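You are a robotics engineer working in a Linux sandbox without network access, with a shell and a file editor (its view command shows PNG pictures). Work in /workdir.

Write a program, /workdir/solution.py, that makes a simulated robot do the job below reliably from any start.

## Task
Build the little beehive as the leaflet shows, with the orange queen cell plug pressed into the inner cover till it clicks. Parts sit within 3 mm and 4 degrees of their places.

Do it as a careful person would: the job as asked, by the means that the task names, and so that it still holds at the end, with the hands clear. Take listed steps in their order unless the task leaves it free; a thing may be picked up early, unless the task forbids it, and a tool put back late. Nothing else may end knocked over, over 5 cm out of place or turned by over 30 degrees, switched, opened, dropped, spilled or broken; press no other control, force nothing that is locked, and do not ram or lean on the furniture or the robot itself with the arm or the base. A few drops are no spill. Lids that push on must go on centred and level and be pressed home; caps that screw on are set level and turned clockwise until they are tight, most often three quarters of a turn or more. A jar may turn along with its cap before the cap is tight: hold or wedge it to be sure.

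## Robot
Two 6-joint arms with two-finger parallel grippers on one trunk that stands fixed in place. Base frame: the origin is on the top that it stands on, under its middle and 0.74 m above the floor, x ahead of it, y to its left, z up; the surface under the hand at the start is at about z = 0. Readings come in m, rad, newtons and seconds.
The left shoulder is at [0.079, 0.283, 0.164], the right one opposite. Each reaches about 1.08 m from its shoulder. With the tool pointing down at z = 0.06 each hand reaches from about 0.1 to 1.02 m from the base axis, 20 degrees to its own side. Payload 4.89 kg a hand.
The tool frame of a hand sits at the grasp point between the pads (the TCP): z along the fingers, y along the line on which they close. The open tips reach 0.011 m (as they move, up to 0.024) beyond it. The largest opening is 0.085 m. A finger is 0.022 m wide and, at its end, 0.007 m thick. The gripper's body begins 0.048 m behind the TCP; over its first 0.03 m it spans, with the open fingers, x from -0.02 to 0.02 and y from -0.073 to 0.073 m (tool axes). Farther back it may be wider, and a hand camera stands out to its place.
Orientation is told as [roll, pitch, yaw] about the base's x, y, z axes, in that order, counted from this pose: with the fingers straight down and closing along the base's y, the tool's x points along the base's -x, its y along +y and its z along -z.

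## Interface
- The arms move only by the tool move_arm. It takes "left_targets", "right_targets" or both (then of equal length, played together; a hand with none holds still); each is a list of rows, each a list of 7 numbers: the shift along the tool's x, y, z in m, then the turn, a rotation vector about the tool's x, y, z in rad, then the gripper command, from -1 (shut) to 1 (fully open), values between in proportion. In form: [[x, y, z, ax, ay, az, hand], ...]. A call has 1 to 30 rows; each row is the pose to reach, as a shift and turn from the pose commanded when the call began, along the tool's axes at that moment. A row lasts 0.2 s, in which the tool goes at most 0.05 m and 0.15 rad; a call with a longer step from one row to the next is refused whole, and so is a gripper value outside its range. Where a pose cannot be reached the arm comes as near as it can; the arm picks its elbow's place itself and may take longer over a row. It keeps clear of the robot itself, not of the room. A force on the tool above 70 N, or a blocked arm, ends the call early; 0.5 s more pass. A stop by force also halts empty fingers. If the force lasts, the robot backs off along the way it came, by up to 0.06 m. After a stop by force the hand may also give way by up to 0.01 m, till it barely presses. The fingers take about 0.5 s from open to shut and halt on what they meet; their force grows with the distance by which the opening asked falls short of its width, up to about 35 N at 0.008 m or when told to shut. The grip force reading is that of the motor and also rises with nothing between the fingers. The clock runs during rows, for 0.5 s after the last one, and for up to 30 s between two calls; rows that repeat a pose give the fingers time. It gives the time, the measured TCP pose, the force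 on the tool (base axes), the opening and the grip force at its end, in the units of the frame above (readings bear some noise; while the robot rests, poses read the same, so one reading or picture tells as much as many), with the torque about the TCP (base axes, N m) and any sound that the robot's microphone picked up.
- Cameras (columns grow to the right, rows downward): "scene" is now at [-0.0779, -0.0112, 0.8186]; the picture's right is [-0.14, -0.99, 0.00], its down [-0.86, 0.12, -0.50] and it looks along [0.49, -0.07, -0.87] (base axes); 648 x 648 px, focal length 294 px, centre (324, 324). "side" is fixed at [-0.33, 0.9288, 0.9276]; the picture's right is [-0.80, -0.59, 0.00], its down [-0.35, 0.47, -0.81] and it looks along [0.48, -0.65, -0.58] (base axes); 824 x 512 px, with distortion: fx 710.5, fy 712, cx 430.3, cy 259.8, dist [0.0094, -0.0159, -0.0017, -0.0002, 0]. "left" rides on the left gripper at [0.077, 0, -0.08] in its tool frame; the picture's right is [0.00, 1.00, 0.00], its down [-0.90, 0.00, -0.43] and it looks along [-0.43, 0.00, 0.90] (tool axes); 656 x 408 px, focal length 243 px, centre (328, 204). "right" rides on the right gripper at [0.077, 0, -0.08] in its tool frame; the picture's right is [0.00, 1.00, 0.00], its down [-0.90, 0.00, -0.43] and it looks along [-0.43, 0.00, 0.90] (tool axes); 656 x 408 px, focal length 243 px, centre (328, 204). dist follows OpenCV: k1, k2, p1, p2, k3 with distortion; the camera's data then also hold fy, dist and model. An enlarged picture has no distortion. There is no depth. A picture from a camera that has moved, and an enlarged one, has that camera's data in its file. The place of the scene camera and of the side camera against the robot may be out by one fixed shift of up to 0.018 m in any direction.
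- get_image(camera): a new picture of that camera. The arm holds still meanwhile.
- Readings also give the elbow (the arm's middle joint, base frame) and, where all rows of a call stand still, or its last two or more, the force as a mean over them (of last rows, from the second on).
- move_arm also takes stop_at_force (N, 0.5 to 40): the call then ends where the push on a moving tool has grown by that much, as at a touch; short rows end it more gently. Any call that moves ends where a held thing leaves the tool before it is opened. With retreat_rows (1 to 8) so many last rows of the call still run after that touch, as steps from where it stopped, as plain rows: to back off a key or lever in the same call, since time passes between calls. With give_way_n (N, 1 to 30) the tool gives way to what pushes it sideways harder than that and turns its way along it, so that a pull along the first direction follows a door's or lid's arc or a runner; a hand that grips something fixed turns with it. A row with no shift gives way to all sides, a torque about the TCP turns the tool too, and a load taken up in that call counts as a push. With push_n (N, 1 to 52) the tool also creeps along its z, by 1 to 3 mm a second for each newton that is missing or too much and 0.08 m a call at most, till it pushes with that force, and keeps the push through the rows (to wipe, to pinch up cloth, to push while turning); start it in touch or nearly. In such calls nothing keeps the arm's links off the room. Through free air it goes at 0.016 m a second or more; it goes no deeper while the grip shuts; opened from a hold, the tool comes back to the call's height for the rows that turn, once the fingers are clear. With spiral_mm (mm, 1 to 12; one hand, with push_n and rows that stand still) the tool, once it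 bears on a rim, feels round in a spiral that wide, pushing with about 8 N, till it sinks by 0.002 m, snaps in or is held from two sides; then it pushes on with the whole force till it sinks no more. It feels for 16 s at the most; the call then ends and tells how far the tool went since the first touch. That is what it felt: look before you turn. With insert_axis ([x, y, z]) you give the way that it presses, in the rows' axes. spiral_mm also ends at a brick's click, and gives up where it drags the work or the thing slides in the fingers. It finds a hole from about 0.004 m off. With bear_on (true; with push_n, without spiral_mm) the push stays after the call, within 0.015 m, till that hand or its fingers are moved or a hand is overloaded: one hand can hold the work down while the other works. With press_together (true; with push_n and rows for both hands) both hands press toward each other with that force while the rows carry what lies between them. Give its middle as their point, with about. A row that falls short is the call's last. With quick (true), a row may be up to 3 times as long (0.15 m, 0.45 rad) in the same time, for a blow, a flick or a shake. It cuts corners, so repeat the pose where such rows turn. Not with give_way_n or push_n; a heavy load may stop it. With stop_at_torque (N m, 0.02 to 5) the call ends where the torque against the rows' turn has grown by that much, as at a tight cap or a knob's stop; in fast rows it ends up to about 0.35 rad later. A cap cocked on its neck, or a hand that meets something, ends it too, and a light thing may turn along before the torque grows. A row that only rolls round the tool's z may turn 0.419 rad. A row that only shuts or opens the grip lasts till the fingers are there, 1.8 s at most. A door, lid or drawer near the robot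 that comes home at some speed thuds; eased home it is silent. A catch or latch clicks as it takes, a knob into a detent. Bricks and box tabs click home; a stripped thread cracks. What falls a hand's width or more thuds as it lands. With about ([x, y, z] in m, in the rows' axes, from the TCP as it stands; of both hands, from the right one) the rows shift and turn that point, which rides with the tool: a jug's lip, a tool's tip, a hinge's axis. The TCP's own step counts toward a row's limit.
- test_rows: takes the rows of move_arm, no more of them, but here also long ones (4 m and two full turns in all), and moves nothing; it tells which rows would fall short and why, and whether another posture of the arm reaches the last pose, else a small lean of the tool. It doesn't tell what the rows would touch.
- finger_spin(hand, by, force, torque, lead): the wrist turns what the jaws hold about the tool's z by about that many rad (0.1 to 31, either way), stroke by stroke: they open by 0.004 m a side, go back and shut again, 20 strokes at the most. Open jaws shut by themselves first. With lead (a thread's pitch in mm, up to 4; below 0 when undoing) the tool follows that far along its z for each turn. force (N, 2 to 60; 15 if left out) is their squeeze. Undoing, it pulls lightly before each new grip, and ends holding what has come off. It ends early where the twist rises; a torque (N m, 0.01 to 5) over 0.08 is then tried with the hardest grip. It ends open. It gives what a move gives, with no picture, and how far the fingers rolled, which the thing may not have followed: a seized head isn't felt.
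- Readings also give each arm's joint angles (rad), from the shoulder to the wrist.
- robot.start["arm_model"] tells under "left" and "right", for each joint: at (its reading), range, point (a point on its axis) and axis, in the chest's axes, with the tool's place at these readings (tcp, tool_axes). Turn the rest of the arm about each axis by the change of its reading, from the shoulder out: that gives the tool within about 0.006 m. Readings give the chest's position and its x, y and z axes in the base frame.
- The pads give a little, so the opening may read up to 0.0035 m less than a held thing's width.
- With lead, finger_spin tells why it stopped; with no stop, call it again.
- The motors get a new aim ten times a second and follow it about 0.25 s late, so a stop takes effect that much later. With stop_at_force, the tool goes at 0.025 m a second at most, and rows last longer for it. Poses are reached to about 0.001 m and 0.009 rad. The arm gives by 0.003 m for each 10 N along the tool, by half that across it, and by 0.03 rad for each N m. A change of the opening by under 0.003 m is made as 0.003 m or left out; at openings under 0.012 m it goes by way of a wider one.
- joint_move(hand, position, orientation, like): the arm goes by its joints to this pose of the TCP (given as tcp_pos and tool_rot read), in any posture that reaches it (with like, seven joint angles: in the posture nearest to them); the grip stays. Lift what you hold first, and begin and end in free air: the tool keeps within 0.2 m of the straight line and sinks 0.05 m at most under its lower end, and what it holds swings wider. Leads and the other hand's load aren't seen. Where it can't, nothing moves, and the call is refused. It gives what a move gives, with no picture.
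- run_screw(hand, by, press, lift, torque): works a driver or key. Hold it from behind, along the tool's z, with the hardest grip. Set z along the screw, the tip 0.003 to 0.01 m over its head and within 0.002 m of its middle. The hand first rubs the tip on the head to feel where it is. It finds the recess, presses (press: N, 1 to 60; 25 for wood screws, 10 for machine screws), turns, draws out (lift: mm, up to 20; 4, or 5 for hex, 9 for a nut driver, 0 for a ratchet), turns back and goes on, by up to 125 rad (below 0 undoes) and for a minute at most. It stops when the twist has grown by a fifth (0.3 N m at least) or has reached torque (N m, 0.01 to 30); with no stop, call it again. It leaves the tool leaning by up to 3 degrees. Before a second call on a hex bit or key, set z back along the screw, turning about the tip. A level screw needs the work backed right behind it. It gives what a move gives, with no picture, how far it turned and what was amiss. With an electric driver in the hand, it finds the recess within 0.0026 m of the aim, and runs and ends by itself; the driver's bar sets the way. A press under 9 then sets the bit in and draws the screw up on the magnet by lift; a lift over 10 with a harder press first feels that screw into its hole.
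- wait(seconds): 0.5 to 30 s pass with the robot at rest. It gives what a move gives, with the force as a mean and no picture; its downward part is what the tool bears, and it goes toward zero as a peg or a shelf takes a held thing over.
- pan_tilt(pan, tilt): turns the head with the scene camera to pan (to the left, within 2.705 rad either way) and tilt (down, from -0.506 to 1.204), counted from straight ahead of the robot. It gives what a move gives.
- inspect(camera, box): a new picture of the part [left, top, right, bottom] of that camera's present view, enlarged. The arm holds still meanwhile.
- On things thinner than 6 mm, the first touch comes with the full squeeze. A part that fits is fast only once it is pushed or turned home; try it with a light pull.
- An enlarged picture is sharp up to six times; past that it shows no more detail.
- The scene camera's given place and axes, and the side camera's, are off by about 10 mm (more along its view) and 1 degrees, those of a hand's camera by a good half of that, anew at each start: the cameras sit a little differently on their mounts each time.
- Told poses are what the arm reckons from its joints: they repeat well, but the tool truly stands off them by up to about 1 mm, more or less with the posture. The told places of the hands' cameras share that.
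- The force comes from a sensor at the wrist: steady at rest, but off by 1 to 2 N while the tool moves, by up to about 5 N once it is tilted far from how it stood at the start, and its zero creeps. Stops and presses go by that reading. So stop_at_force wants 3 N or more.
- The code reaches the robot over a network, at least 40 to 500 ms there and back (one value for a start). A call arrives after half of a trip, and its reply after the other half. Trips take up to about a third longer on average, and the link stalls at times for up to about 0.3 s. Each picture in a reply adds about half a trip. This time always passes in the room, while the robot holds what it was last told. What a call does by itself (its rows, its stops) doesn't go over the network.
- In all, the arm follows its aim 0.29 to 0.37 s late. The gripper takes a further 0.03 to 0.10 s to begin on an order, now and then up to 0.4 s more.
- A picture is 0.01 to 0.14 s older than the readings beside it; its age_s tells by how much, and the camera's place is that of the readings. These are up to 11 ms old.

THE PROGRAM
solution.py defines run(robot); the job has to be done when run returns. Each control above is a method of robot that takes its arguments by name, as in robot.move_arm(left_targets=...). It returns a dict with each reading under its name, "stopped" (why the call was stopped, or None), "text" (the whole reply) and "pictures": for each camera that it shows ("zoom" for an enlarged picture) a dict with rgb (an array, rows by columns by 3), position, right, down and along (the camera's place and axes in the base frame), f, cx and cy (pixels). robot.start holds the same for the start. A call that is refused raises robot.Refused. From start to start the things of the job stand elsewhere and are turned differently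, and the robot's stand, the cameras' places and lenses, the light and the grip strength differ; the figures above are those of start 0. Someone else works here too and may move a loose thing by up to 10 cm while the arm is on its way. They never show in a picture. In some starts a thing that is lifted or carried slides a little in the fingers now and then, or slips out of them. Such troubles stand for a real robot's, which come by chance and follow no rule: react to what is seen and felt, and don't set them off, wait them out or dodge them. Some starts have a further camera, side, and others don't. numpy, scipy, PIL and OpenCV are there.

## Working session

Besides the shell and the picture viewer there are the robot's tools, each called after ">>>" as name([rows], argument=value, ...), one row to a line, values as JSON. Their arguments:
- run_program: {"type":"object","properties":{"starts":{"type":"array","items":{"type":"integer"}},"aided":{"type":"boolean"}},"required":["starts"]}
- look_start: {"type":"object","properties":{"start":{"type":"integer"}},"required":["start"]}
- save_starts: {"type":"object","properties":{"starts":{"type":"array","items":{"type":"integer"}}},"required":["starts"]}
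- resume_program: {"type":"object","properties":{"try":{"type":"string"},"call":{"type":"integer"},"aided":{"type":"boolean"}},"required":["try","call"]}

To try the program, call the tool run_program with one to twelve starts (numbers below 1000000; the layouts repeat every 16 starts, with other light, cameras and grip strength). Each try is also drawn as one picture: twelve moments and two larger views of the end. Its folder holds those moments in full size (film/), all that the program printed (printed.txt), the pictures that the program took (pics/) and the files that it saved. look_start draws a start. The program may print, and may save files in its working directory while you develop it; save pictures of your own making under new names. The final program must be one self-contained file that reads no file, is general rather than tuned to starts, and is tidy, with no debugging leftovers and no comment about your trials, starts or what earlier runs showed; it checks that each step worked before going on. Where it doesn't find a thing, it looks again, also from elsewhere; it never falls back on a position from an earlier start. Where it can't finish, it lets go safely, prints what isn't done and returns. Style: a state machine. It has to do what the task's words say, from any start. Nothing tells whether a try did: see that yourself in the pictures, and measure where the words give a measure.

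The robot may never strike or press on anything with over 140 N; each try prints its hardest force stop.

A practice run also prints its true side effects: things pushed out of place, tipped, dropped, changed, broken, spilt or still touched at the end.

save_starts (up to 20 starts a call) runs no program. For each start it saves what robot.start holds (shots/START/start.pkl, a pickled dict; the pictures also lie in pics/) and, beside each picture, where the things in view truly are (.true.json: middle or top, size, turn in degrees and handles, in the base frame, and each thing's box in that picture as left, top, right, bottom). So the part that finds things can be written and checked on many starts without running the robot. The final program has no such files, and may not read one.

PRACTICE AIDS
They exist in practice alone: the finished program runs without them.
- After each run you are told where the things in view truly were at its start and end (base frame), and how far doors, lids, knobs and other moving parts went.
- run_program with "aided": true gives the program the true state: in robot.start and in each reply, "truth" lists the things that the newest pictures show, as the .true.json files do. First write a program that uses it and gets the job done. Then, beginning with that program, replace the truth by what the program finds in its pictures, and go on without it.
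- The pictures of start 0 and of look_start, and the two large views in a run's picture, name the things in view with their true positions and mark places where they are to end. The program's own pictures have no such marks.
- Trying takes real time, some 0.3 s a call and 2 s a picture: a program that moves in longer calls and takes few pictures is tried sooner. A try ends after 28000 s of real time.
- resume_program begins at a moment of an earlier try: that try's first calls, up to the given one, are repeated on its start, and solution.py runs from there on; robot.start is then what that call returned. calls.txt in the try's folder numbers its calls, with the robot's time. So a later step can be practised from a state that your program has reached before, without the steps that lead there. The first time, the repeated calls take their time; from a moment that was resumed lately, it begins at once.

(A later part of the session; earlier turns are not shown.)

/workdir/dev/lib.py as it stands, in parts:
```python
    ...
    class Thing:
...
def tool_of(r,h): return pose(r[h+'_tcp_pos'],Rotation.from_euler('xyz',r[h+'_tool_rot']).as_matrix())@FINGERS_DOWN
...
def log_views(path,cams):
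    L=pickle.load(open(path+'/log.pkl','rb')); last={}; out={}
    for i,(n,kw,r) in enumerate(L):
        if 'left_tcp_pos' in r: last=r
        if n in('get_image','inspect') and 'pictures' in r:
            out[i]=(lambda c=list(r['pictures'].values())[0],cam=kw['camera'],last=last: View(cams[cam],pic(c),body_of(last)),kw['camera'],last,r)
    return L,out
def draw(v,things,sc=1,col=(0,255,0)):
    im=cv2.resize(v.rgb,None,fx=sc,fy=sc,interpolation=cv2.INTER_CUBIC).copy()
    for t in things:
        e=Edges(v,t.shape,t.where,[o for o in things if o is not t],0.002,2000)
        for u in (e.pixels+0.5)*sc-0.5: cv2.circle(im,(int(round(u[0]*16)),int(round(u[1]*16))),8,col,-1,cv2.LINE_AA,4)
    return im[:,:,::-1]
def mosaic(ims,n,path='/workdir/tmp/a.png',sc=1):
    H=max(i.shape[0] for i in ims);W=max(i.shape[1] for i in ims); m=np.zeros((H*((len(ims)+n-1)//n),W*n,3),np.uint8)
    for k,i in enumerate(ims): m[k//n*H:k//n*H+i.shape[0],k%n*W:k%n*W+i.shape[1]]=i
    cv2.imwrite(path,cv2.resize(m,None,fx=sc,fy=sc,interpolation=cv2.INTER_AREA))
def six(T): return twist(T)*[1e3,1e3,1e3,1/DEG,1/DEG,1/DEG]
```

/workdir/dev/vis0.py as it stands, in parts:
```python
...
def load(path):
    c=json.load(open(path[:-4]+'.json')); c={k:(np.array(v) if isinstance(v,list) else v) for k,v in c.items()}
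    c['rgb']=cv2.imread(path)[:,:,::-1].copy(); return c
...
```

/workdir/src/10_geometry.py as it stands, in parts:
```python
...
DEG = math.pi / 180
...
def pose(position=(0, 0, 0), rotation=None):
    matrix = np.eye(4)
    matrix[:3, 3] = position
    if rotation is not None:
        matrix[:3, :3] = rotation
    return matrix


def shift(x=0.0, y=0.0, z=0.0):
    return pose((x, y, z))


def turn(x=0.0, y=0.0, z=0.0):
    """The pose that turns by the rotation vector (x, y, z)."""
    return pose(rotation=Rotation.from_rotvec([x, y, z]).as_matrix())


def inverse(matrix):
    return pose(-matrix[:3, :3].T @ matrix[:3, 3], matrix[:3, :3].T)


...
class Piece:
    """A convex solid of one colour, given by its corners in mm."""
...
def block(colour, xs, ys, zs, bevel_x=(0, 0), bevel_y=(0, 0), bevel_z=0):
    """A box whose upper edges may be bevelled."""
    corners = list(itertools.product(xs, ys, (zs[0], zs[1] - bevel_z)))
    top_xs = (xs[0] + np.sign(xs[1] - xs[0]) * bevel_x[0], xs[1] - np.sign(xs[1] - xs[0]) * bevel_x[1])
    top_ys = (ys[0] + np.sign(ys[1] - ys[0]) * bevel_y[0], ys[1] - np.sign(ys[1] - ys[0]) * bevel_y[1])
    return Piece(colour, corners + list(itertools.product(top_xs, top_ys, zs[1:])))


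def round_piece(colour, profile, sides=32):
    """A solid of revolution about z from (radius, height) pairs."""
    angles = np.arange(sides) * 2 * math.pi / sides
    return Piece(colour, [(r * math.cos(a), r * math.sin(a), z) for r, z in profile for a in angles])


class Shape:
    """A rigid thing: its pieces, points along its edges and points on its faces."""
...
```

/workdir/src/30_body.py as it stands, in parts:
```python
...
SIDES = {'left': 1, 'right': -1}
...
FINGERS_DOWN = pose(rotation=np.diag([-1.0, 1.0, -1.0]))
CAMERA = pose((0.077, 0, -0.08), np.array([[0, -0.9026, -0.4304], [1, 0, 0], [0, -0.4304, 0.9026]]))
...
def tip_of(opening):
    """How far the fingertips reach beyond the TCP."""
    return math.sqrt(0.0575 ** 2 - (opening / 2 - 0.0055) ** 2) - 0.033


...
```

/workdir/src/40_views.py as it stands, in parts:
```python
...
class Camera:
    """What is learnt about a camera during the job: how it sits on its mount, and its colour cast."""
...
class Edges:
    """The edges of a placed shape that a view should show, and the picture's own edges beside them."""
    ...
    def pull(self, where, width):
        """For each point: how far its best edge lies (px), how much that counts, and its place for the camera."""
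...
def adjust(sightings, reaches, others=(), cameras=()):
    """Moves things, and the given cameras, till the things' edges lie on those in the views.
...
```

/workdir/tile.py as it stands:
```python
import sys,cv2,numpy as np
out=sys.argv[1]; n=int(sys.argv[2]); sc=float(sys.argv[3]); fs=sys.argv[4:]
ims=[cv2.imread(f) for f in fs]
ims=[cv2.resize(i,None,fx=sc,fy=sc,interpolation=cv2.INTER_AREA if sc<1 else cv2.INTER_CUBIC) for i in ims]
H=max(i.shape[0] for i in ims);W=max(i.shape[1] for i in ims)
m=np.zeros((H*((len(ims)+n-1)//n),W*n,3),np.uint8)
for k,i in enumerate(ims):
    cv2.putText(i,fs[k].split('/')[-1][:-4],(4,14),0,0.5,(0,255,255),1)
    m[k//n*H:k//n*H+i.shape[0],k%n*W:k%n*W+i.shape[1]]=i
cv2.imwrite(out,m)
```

View /workdir/tmp/a.png

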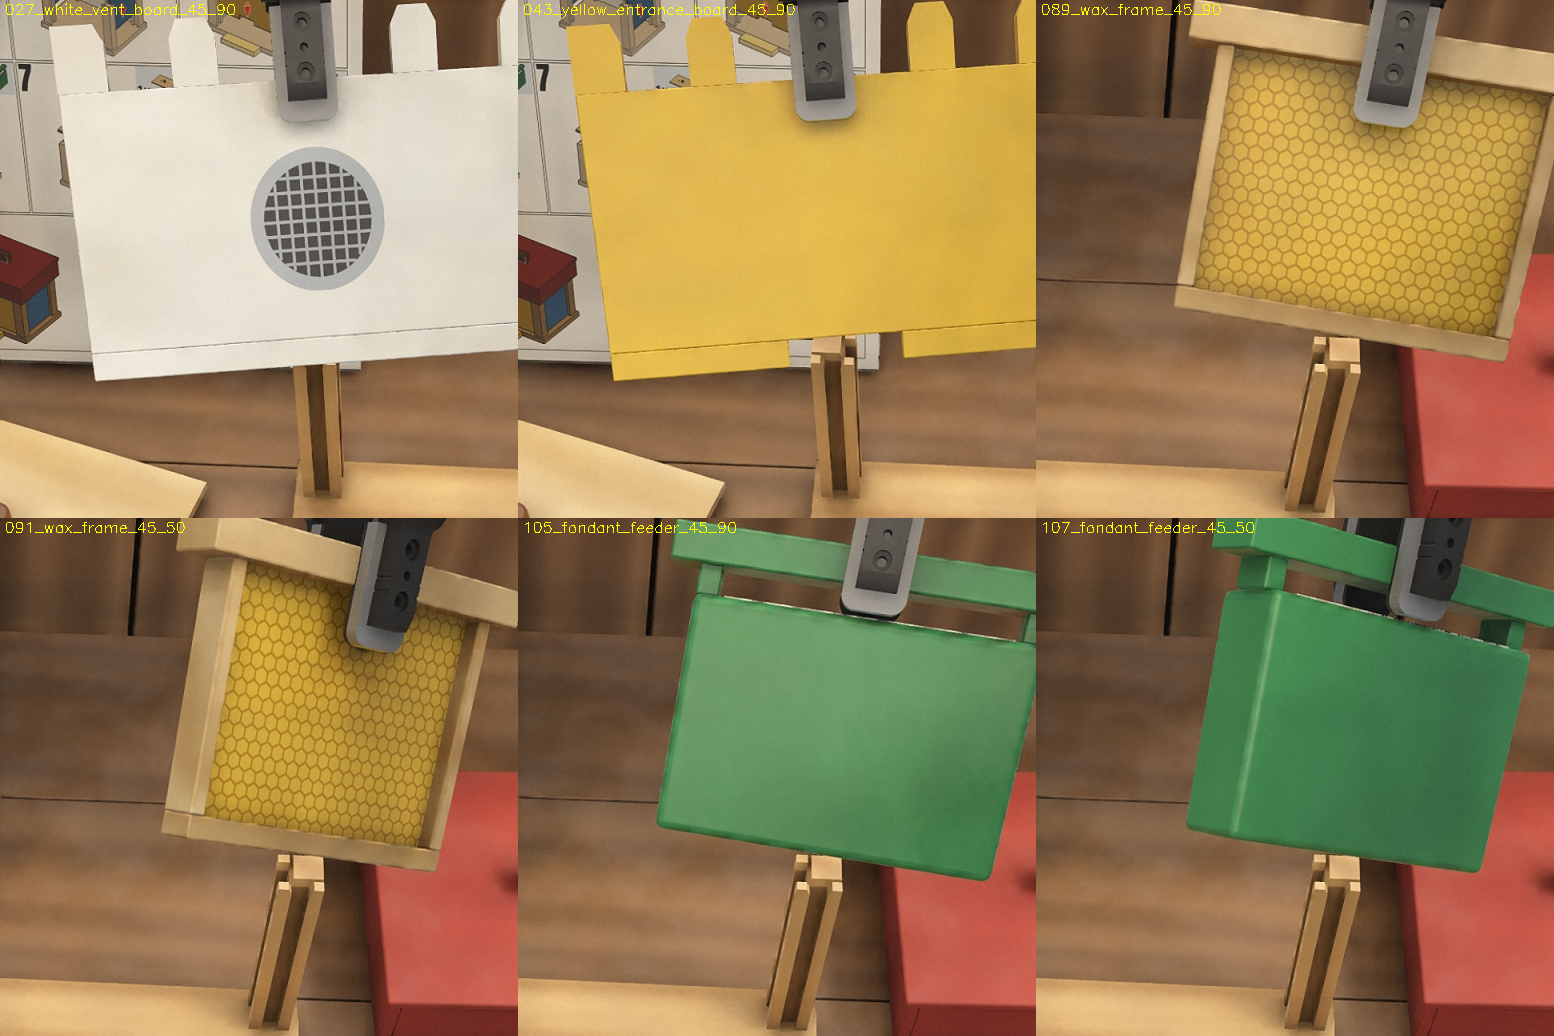

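```bash
cd /workdir; cat > tmp/pfit.py <<'E'
exec(open('dev/lib.py').read())
cams={n:Camera(n) for n in('left','right','scene')}
L,V=log_views('runs/010_start3',cams)
def board(p,colour=WHITE,slot=False):
    nf,nw,bx,bz,sw,sh=p
    pieces=[block(colour,(-90,90),(-4,4),(sh if slot else 0,nf))]
    if slot: pieces+=[block(colour,(s*sw,s*90),(-4,4),(0,sh)) for s in(-1,1)]
    limits=[-90]+[x+side*nw for x in NOTCHES for side in(-1,1)]+[90]
    for left,right in zip(limits[::2],limits[1::2]):
        pieces.append(block(colour,(left,right),(-4,4),(nf,122),(bx*(left>-90),bx*(right<90)),bevel_z=bz))
    return Shape(pieces,spacing=1.5)
def frame(p):
    bh,yo,yi,x,bb,cx=p; under=100-bh
    return Shape([block(WOOD,(-11,11),(-71,71),(under,100)),block(WOOD,(-x,x),(-yo,-yi),(bb,under)),block(WOOD,(-x,x),(yi,yo),(bb,under)),block(WOOD,(-x,x),(-yo,yo),(0,bb)),block(WAX,(-cx,cx),(-yi,yi),(bb,under))],spacing=1.5)
def feeder(p):
    bh,y,h,ho,hi,hx,x=p; under=100-bh
    return Shape([block(GREEN,(-11,11),(-71,71),(under,100)),block(GREEN,(-x,x),(-y,y),(0,h))]+[block(GREEN,(-hx,hx),(s*hi,s*ho),(h,under)) for s in(-1,1)],spacing=1.5)
def cover(p):
    sx,sy,sh,t,kr,tx=p
    return Shape([Piece(WOOD,list(itertools.product((-sx,sx),(-sy,sy),(sh,)))+list(itertools.product((-sx+tx,sx-tx),(-sy+tx,sy-tx),(0,)))),block(WOOD,(-109,109),(-79,79),(sh,t)),round_piece(BROWN,((kr,t),(kr,28)))],holes=[(-38,0,t,6.5)],spacing=1.5)
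def roof(p):
    wx,wy,z0,z1,hx,hy=p
    return Shape([block(RED,(-wx,wx),(-wy,wy),(0,z0)),block(RED,(-121,121),(-91,91),(z0,z1)),block(BROWN,(-hx,hx),(-hy,hy),(z1,68))],spacing=1.5)
def fit(build,p,idx,inhand,kind,rounds=3):
    p=np.array(p,float); vs=[V[i][0]() for i in idx]
    ts=[Thing(kind,L[i][2]['tool']@inhand) for i in idx]
    for t,v in zip(ts,vs):
        t.shape=build(p); best=None
        for dx,dz in itertools.product((-.01,0,.01),(-.01,0,.01)):
            u=Thing(kind,shift(dx,dz)@t.where); u.shape=t.shape
            adjust([(u,[v],shift(*u.shape.middle),np.array([.01]*3+[.03]*3))],[.012,.008,.004,.002,.001])
            e=Edges(v,u.shape,u.where,[],.001); s=e.pull(u.where,1.5)[1].sum()
            if best is None or s>best[0]: best=(s,u.where)
        t.where=best[1]
    def score(p,keep=False):
        sh=build(p); s=0
        for t,v in zip(ts,vs):
            u=Thing(kind,t.where); u.shape=sh
            if keep: adjust([(u,[v],shift(*sh.middle),np.array([.01]*3+[.03]*3))],[.002,.001]); t.where=u.where; t.shape=sh
            e=Edges(v,sh,u.where,[],.002,5000); w=e.pull(u.where,1.5)[1]; s+=w.sum()-0.3*len(w)
        return s
    for r in range(rounds):
        for k in range(len(p)):
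            ds=np.arange(-3,3.1,.5) if r==0 else np.arange(-.75,.8,.25)
            sc=[score(p+d*np.eye(len(p))[k]) if (p+d*np.eye(len(p))[k]).min()>0.2 else -1e9 for d in ds]
            p[k]+=ds[int(np.argmax(sc))]
        print(kind,p,round(score(p,True)))
    return [draw(v,[t]) for t,v in zip(ts,vs)],ts
def ih(depth,top,op,yaw): return shift(z=tip_of(op)-depth)@FINGERS_DOWN@turn(z=yaw*DEG)@shift(z=-top)
ims=[]
which=sys.argv[1]
if which=='a':
    ims+=fit(board,(102,12,2.5,6,20,8),[27,30],ih(.036,.122,.008,0),'vent board')[0][:1]
    ims+=fit(lambda p:board(p,YELLOW,True),(102,12,2.5,6,20,8),[43,46],ih(.036,.122,.008,0),'entrance board')[0][:1]
    ims+=fit(frame,(10,59,53,8,7,3),[89,91,93],ih(.03,.1,.022,90),'frame')[0][:2]
    ims+=fit(feeder,(10,58,78,56,48,6,15),[105,107,109,111],ih(.02,.1,.022,90),'feeder')[0][:2]
    mosaic(ims,3,sc=.8)
else:
    ims+=fit(cover,(83.5,61.5,6,12,11,1),[72,74,76],ih(.015,.028,.022,0),'cover')[0]
    ims+=fit(roof,(119,89,42,46,35,9),[123,125,127],ih(.018,.068,.018,0),'roof')[0]
    mosaic(ims,3,'tmp/b.png',sc=.8)
E
(python3 tmp/pfit.py a > tmp/fa.txt 2>&1 & python3 tmp/pfit.py b > tmp/fb.txt 2>&1; wait); cat tmp/fa.txt tmp/fb.txt
```

```text
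vent board [105.   9.   2.   9.  17.   5.] -187
vent board [105.75   9.     2.     9.75  16.25   4.25] -181
vent board [105.75   9.     2.     9.75  15.5    3.5 ] -180
entrance board [105.    9.5   1.    3.   20.   10. ] -161
entrance board [105.     9.5    0.25   3.    19.75   9.5 ] -151
entrance board [105.25   9.5    0.25   2.75  19.75   9.5 ] -147
frame [ 9.5 58.5 53.   8.   6.   0.5] 24
frame [ 9.5  58.5  53.    8.    6.5   0.25] 33
frame [ 9.5  58.5  53.    8.    6.75  0.25] 36
feeder [10.  58.  79.  57.5 49.   6.  15. ] -166
feeder [10.   58.   79.5  58.   48.75  5.75 15.  ] -145
feeder [10.   58.   79.75 58.   48.75  5.5  15.  ] -121
cover [84.5 59.   6.  12.   8.   1. ] -187
cover [84.25 59.    6.   12.    7.25  1.  ] -177
cover [85.   59.    6.   12.    6.75  1.  ] -192
roof [117.   89.   42.   47.   32.5   8.5] 36
roof [117.25  89.25  42.    47.    32.25   8.  ] 73
roof [117.    89.25  42.    47.    31.5    8.  ] 85
```

View /workdir/tmp/a.png

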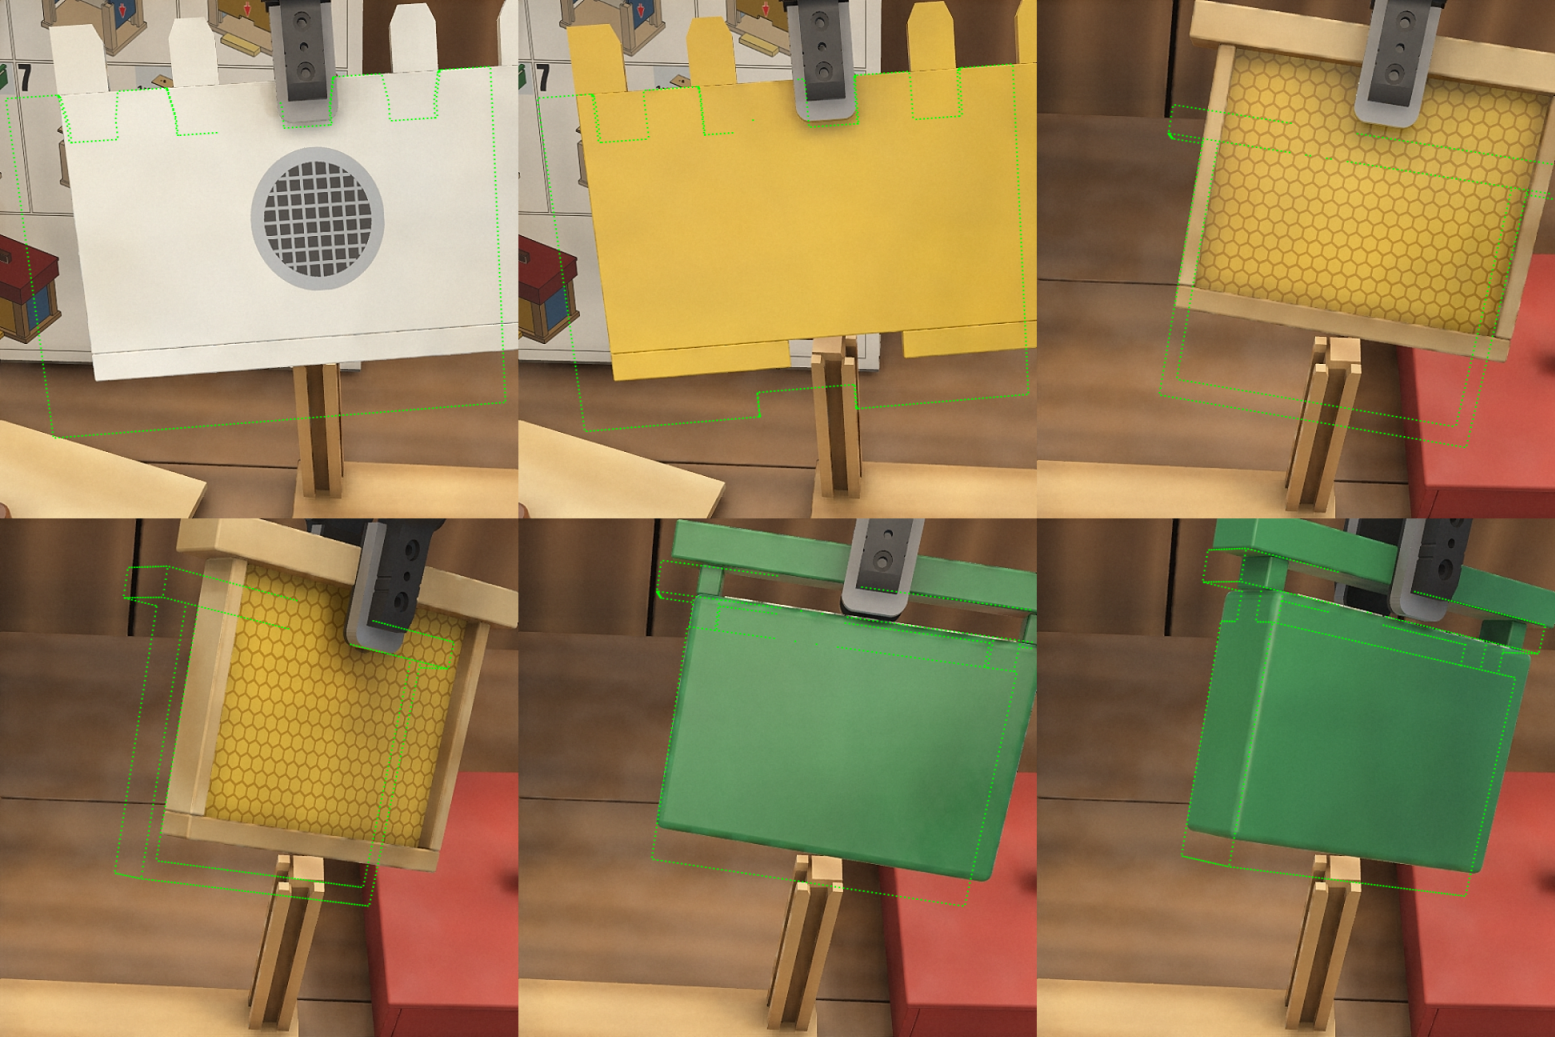

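View /workdir/tmp/b.png

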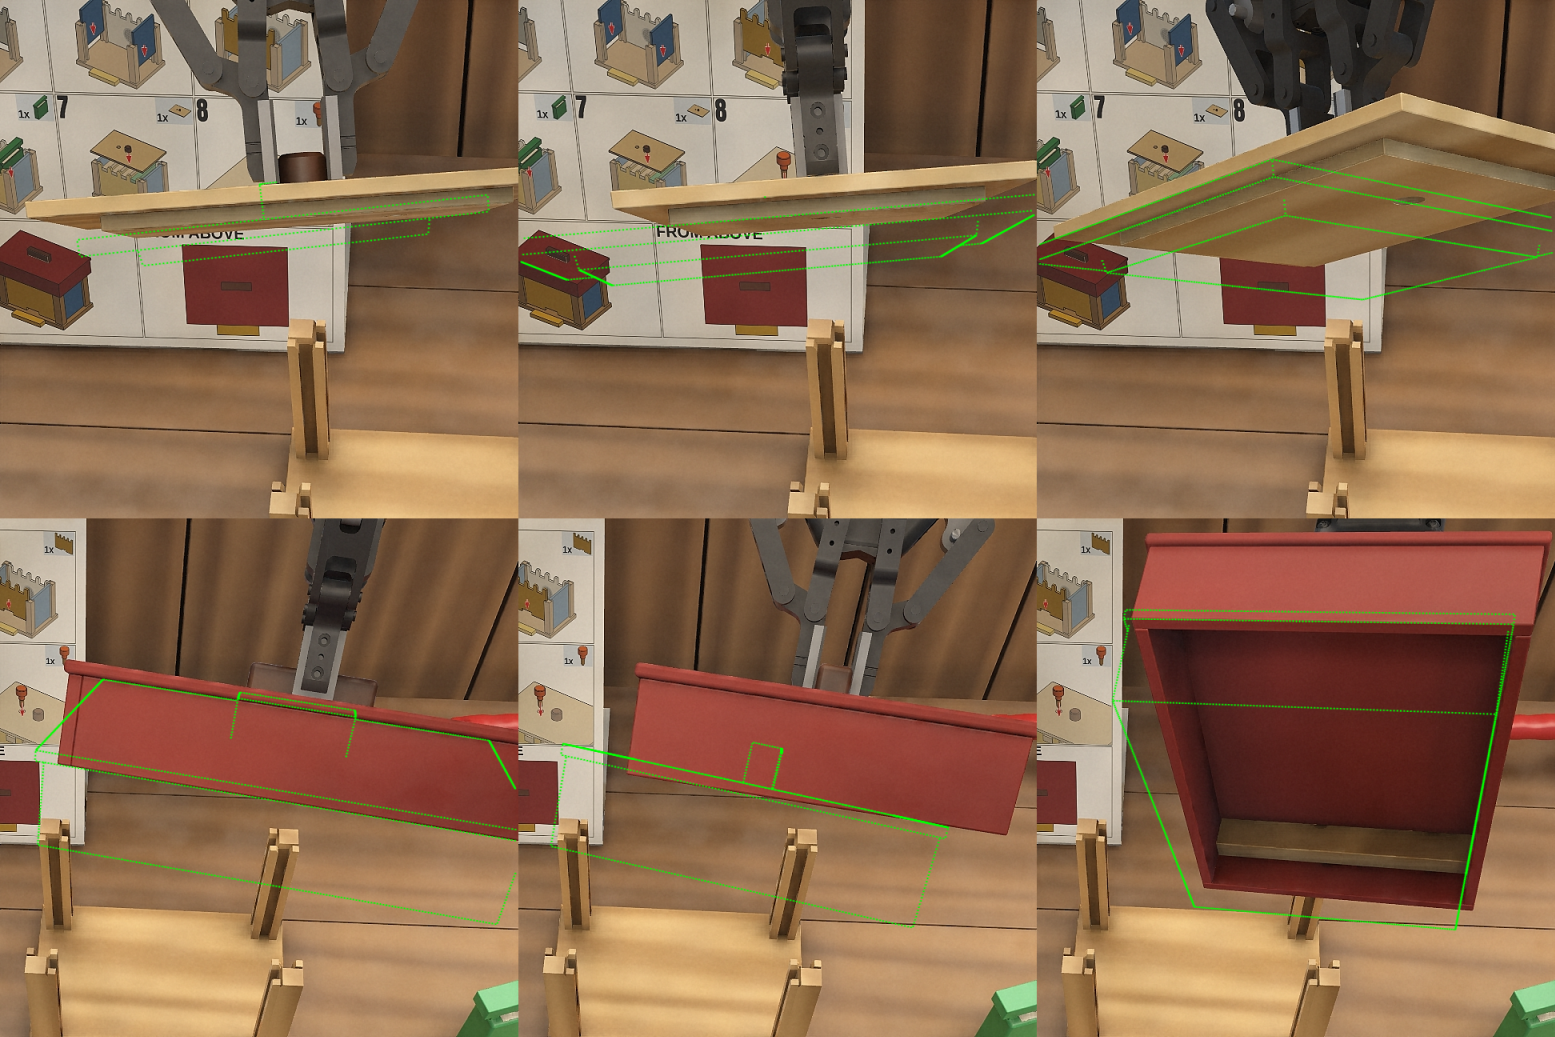

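```bash
cd /workdir; cat > tmp/chk.py <<'E'
exec(open('dev/lib.py').read())
import json
for s in sorted(map(int,os.listdir('shots'))):
    d=pickle.load(open(f'shots/{s}/start.pkl','rb')); P=d['pictures']
    T={}
    for f in glob.glob(f'shots/{s}/pics/*.true.json'):
        for t in json.load(open(f)): T[(t['name'],tuple(t['centre']))]=t
    m=[six(inverse(CAMERA)@inverse(tool_of(d,h))@pose(P[h]['position'],np.c_[P[h]['right'],P[h]['down'],P[h]['along']])) for h in SIDES]
    lf=[t for t in T.values() if 'leaf' in t['name']]
    print(s,[(k[:2],v['rgb'].shape[:2],round(v['f']),'dist' in v) for k,v in P.items() if k!='side'],np.abs(m).max(0).round(1),[d[h+'_joint angles'][0] for h in SIDES],d['chest position'][:3],lf[0]['centre'][:2] if lf else None,lf[0]['yaw'] if lf else None)
E
python3 tmp/chk.py
```

```text
Traceback (most recent call last):
  File "/workdir/tmp/chk.py", line 7, in <module>
    for t in json.load(open(f)): T[(t['name'],tuple(t['centre']))]=t
                                    ~^^^^^^^^
TypeError: string indices must be integers, not 'str'
```

```bash
cd /workdir; cat >> dev/lib.py <<'E'
def shot_truth(s):
    import json
    T={}
    for f in glob.glob(f'/workdir/shots/{s}/pics/*.true.json'):
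        j=json.load(open(f))
        for t in (j['things'] if isinstance(j,dict) else j): T[(t['name'],tuple(t['centre']))]=t
    return list(T.values())
E
python3 - <<'E'
import re
s=open('tmp/chk.py').read()
s=s.replace("""    T={}
    for f in glob.glob(f'shots/{s}/pics/*.true.json'):
        for t in json.load(open(f)): T[(t['name'],tuple(t['centre']))]=t
""","").replace("T.values()","shot_truth(s)")
open('tmp/chk.py','w').write(s)
E
python3 tmp/chk.py
```

```text
0 [('sc', (648, 648), 294, False), ('ri', (408, 656), 243, False), ('le', (408, 656), 243, False)] [1.  1.2 0.8 0.  0.  0.1] [-0.14, 0.3] [-0.0001, 0.0002, 0.1642] [0.708, 0.29] -89.0
1 [('sc', (648, 648), 336, False), ('ri', (408, 656), 243, False), ('le', (408, 656), 243, False)] [0.4 0.7 0.8 0.  0.1 0.1] [-0.705, 0.74] [-0.0002, 0.0, 0.1639] [0.707, 0.495] -85.0
2 [('sc', (648, 648), 274, False), ('ri', (408, 656), 243, False), ('le', (408, 656), 243, False)] [0.7 1.5 0.9 0.1 0.  0.1] [-0.244, 0.307] [-0.0, -0.0001, 0.1639] [0.701, 0.299] -90.0
3 [('sc', (648, 648), 303, False), ('ri', (408, 656), 243, False), ('le', (408, 656), 243, False)] [1.  1.2 0.8 0.  0.  0. ] [-0.108, 0.225] [0.0001, -0.0002, 0.1639] [0.702, 0.285] -89.0
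4 [('sc', (648, 648), 276, False), ('ri', (408, 656), 243, False), ('le', (408, 656), 243, False)] [0.4 1.1 0.9 0.  0.  0.1] [0.141, 0.007] [-0.0, -0.0001, 0.164] [0.71, 0.346] -94.0
5 [('sc', (648, 648), 336, False), ('ri', (408, 656), 243, False), ('le', (408, 656), 243, False)] [1.4 0.9 0.8 0.  0.  0.1] [0.021, 0.251] [0.0, -0.0001, 0.164] [0.706, 0.251] -91.0
6 [('sc', (648, 648), 283, False), ('ri', (408, 656), 243, False), ('le', (408, 656), 243, False)] [0.6 0.8 0.7 0.1 0.1 0. ] [0.099, -0.068] [-0.0002, 0.0002, 0.1641] [0.703, 0.175] -91.0
7 [('sc', (648, 648), 311, False), ('ri', (408, 656), 243, False), ('le', (408, 656), 243, False)] [0.7 0.8 0.4 0.1 0.  0. ] [0.159, 0.044] [0.0001, -0.0001, 0.164] [0.693, 0.216] -92.0
8 [('sc', (648, 648), 280, False), ('ri', (408, 656), 243, False), ('le', (408, 656), 243, False)] [0.7 1.3 0.7 0.  0.1 0. ] [0.349, -0.279] [-0.0, 0.0001, 0.1638] [0.713, 0.114] -89.0
9 [('sc', (648, 648), 265, False), ('ri', (408, 656), 243, False), ('le', (408, 656), 243, False)] [1.6 0.6 0.7 0.1 0.1 0. ] [0.028, 0.302] [0.0, 0.0, 0.1639] [0.687, 0.3] -90.0
10 [('sc', (648, 648), 263, False), ('ri', (408, 656), 243, False), ('le', (408, 656), 243, False)] [0.9 0.4 0.6 0.1 0.1 0. ] [0.18, -0.099] [0.0001, -0.0, 0.1639] [0.717, 0.199] -92.0
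11 [('sc', (648, 648), 289, False), ('ri', (408, 656), 243, False), ('le', (408, 656), 243, False)] [0.7 0.8 0.6 0.  0.  0. ] [0.393, -0.433] [0.0, 0.0, 0.164] [0.709, -0.053] -87.0
12 [('sc', (648, 648), 309, False), ('ri', (408, 656), 243, False), ('le', (408, 656), 243, False)] [0.4 1.1 0.4 0.1 0.1 0.1] [0.335, -0.133] [-0.0001, 0.0001, 0.1638] [0.648, 0.039] -89.0
13 [('sc', (648, 648), 315, False), ('ri', (408, 656), 243, False), ('le', (408, 656), 243, False)] [1.2 0.6 0.8 0.1 0.1 0.1] [0.113, 0.007] [0.0, -0.0001, 0.164] [0.656, 0.279] -90.0
14 [('sc', (648, 648), 278, False), ('ri', (408, 656), 243, False), ('le', (408, 656), 243, False)] [1.  0.8 0.3 0.1 0.1 0.1] [0.005, 0.29] [0.0001, -0.0001, 0.164] [0.721, 0.271] -91.0
15 [('sc', (648, 648), 241, False), ('ri', (408, 656), 243, False), ('le', (408, 656), 243, False)] [0.8 1.3 0.9 0.  0.1 0.1] [0.126, -0.052] [-0.0001, -0.0001, 0.1638] [0.725, 0.162] -90.0
16 [('sc', (648, 648), 262, False), ('ri', (408, 656), 243, False), ('le', (408, 656), 243, False)] [0.3 2.6 0.5 0.1 0.1 0. ] [-0.15, 0.394] [0.0, -0.0001, 0.1639] [0.708, 0.29] -89.0
17 [('sc', (648, 648), 310, False), ('ri', (408, 656), 243, False), ('le', (408, 656), 243, False)] [1.1 0.7 0.7 0.1 0.  0. ] [-0.618, 0.74] [0.0002, -0.0, 0.1639] [0.707, 0.495] -85.0
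20 [('sc', (648, 648), 290, False), ('ri', (408, 656), 243, False), ('le', (408, 656), 243, False)] [0.7 0.6 0.5 0.  0.  0. ] [0.216, 0.007] [-0.0001, -0.0, 0.1641] None None
21 [('sc', (648, 648), 252, False), ('ri', (408, 656), 243, False), ('le', (408, 656), 243, False)] [0.2 1.1 0.8 0.1 0.1 0.1] [0.063, 0.358] [-0.0001, 0.0, 0.1643] [0.706, 0.251] -91.0
25 [('sc', (648, 648), 332, False), ('ri', (408, 656), 243, False), ('le', (408, 656), 243, False)] [0.9 1.  0.8 0.  0.  0. ] [-0.021, 0.192] [-0.0001, -0.0001, 0.1642] [0.687, 0.3] -90.0
29 [('sc', (648, 648), 282, False), ('ri', (408, 656), 243, False), ('le', (408, 656), 243, False)] [0.6 1.4 0.9 0.1 0.1 0. ] [0.279, 0.007] [0.0002, -0.0001, 0.1641] [0.656, 0.279] -90.0
32 [('sc', (648, 648), 269, False), ('ri', (408, 656), 243, False), ('le', (408, 656), 243, False)] [0.5 0.9 0.8 0.  0.  0.1] [-0.208, 0.286] [0.0, 0.0, 0.1642] [0.708, 0.29] -89.0
36 [('sc', (648, 648), 324, False), ('ri', (408, 656), 243, False), ('le', (408, 656), 243, False)] [1.2 0.7 0.8 0.1 0.  0.1] [0.164, 0.007] [-0.0, -0.0002, 0.1638] None None
41 [('sc', (648, 648), 305, False), ('ri', (408, 656), 243, False), ('le', (408, 656), 243, False)] [1.  0.8 0.4 0.1 0.1 0.1] [-0.099, 0.293] [0.0001, -0.0001, 0.1641] [0.687, 0.3] -90.0
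57 [('sc', (648, 648), 243, False), ('ri', (408, 656), 243, False), ('le', (408, 656), 243, False)] [0.3 0.7 0.6 0.  0.1 0. ] [-0.023, 0.391] [0.0002, 0.0001, 0.164] [0.687, 0.3] -90.0
```

```bash
cd /workdir; ls runs/005_start0/pics | grep png | tr '\n' ' '; ls tmp/p9 | tr '\n' ' '; ls runs
```

```text
000_left.png 000_right.png 000_scene.png 000_side.png 006_zoom.png 010_zoom.png 013_zoom.png 017_zoom.png 021_zoom.png 025_zoom.png 028_zoom.png 032_zoom.png 036_zoom.png 040_zoom.png 044_zoom.png 047_zoom.png 053_zoom.png 057_zoom.png 062_zoom.png 067_zoom.png 071_zoom.png 075_zoom.png 078_zoom.png 082_zoom.png 000_left.png 000_right.png 000_scene.png 000_side.png 003_cal_scene.png 005_cal_left.png 008_cal_left.png 011_cal_left.png 014_cal_left.png 017_cal_left.png 020_cal_left.png 023_cal_left.png 026_cal_left.png 031_cal_right.png 034_cal_right.png 037_cal_right.png 040_cal_right.png 043_cal_right.png 046_cal_right.png 049_cal_right.png 054_grip0.085_-47_0.png 056_grip0.085_-47_90.png 059_grip0.035_-47_0.png 061_grip0.035_-47_90.png 064_grip0.0_-47_0.png 066_grip0.0_-47_90.png 075_white_vent_board_-47_90.png 078_white_vent_board_-47_-90.png 080_white_vent_board_-47_10.png 083_white_vent_board_100_40.png 097_blue_side_board_-47_90.png 100_blue_side_board_-47_-90.png 102_blue_side_board_-47_10.png 105_blue_side_board_100_40.png 128_yellow_entrance_board_-47_90.png 131_yellow_entrance_board_-47_-90.png 145_frame_-47_90.png 148_frame_-47_-90.png 150_frame_-47_10.png 153_frame_100_40.png 156_frame_-47_45.png 173_frame_rack.png 190_feeder_-47_90.png 193_feeder_-47_-90.png 195_feeder_-47_10.png 198_feeder_100_40.png 201_feeder_-47_45.png 208_filled.png 215_roof_-47_90.png 217_roof_-47_0.png 220_roof_120_0.png 222_roof_90_30.png 235_cover_-47_90.png 237_cover_-47_0.png 240_cover_120_0.png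 242_cover_90_30.png 251_covered.png 254_plug_pre.png 258_plug_held.png 261_plug_-47_90.png 264_plug_-47_-90.png 268_plug_over.png 269_plug_over.png 271_plug_in.png 274_plug_left.png 289_plug_home.png 291_plug_home.png 303_done.png 002_start0
003_start0
005_start0
006_start0
006_start2
007_start10
007_start19
007_start26
007_start3
007_start35
007_start42
007_start51
007_start58
007_start67
007_start74
007_start83
007_start90
008_start3
009_start0
010_start3
```

```bash
cd /workdir; python3 tile.py tmp/a.png 3 0.78 tmp/p9/173* tmp/p9/003* tmp/p9/208* tmp/p9/254* tmp/p9/268* tmp/p9/291* tmp/p9/014* tmp/p9/040* tmp/p9/303*
```

```text
(no output)
```

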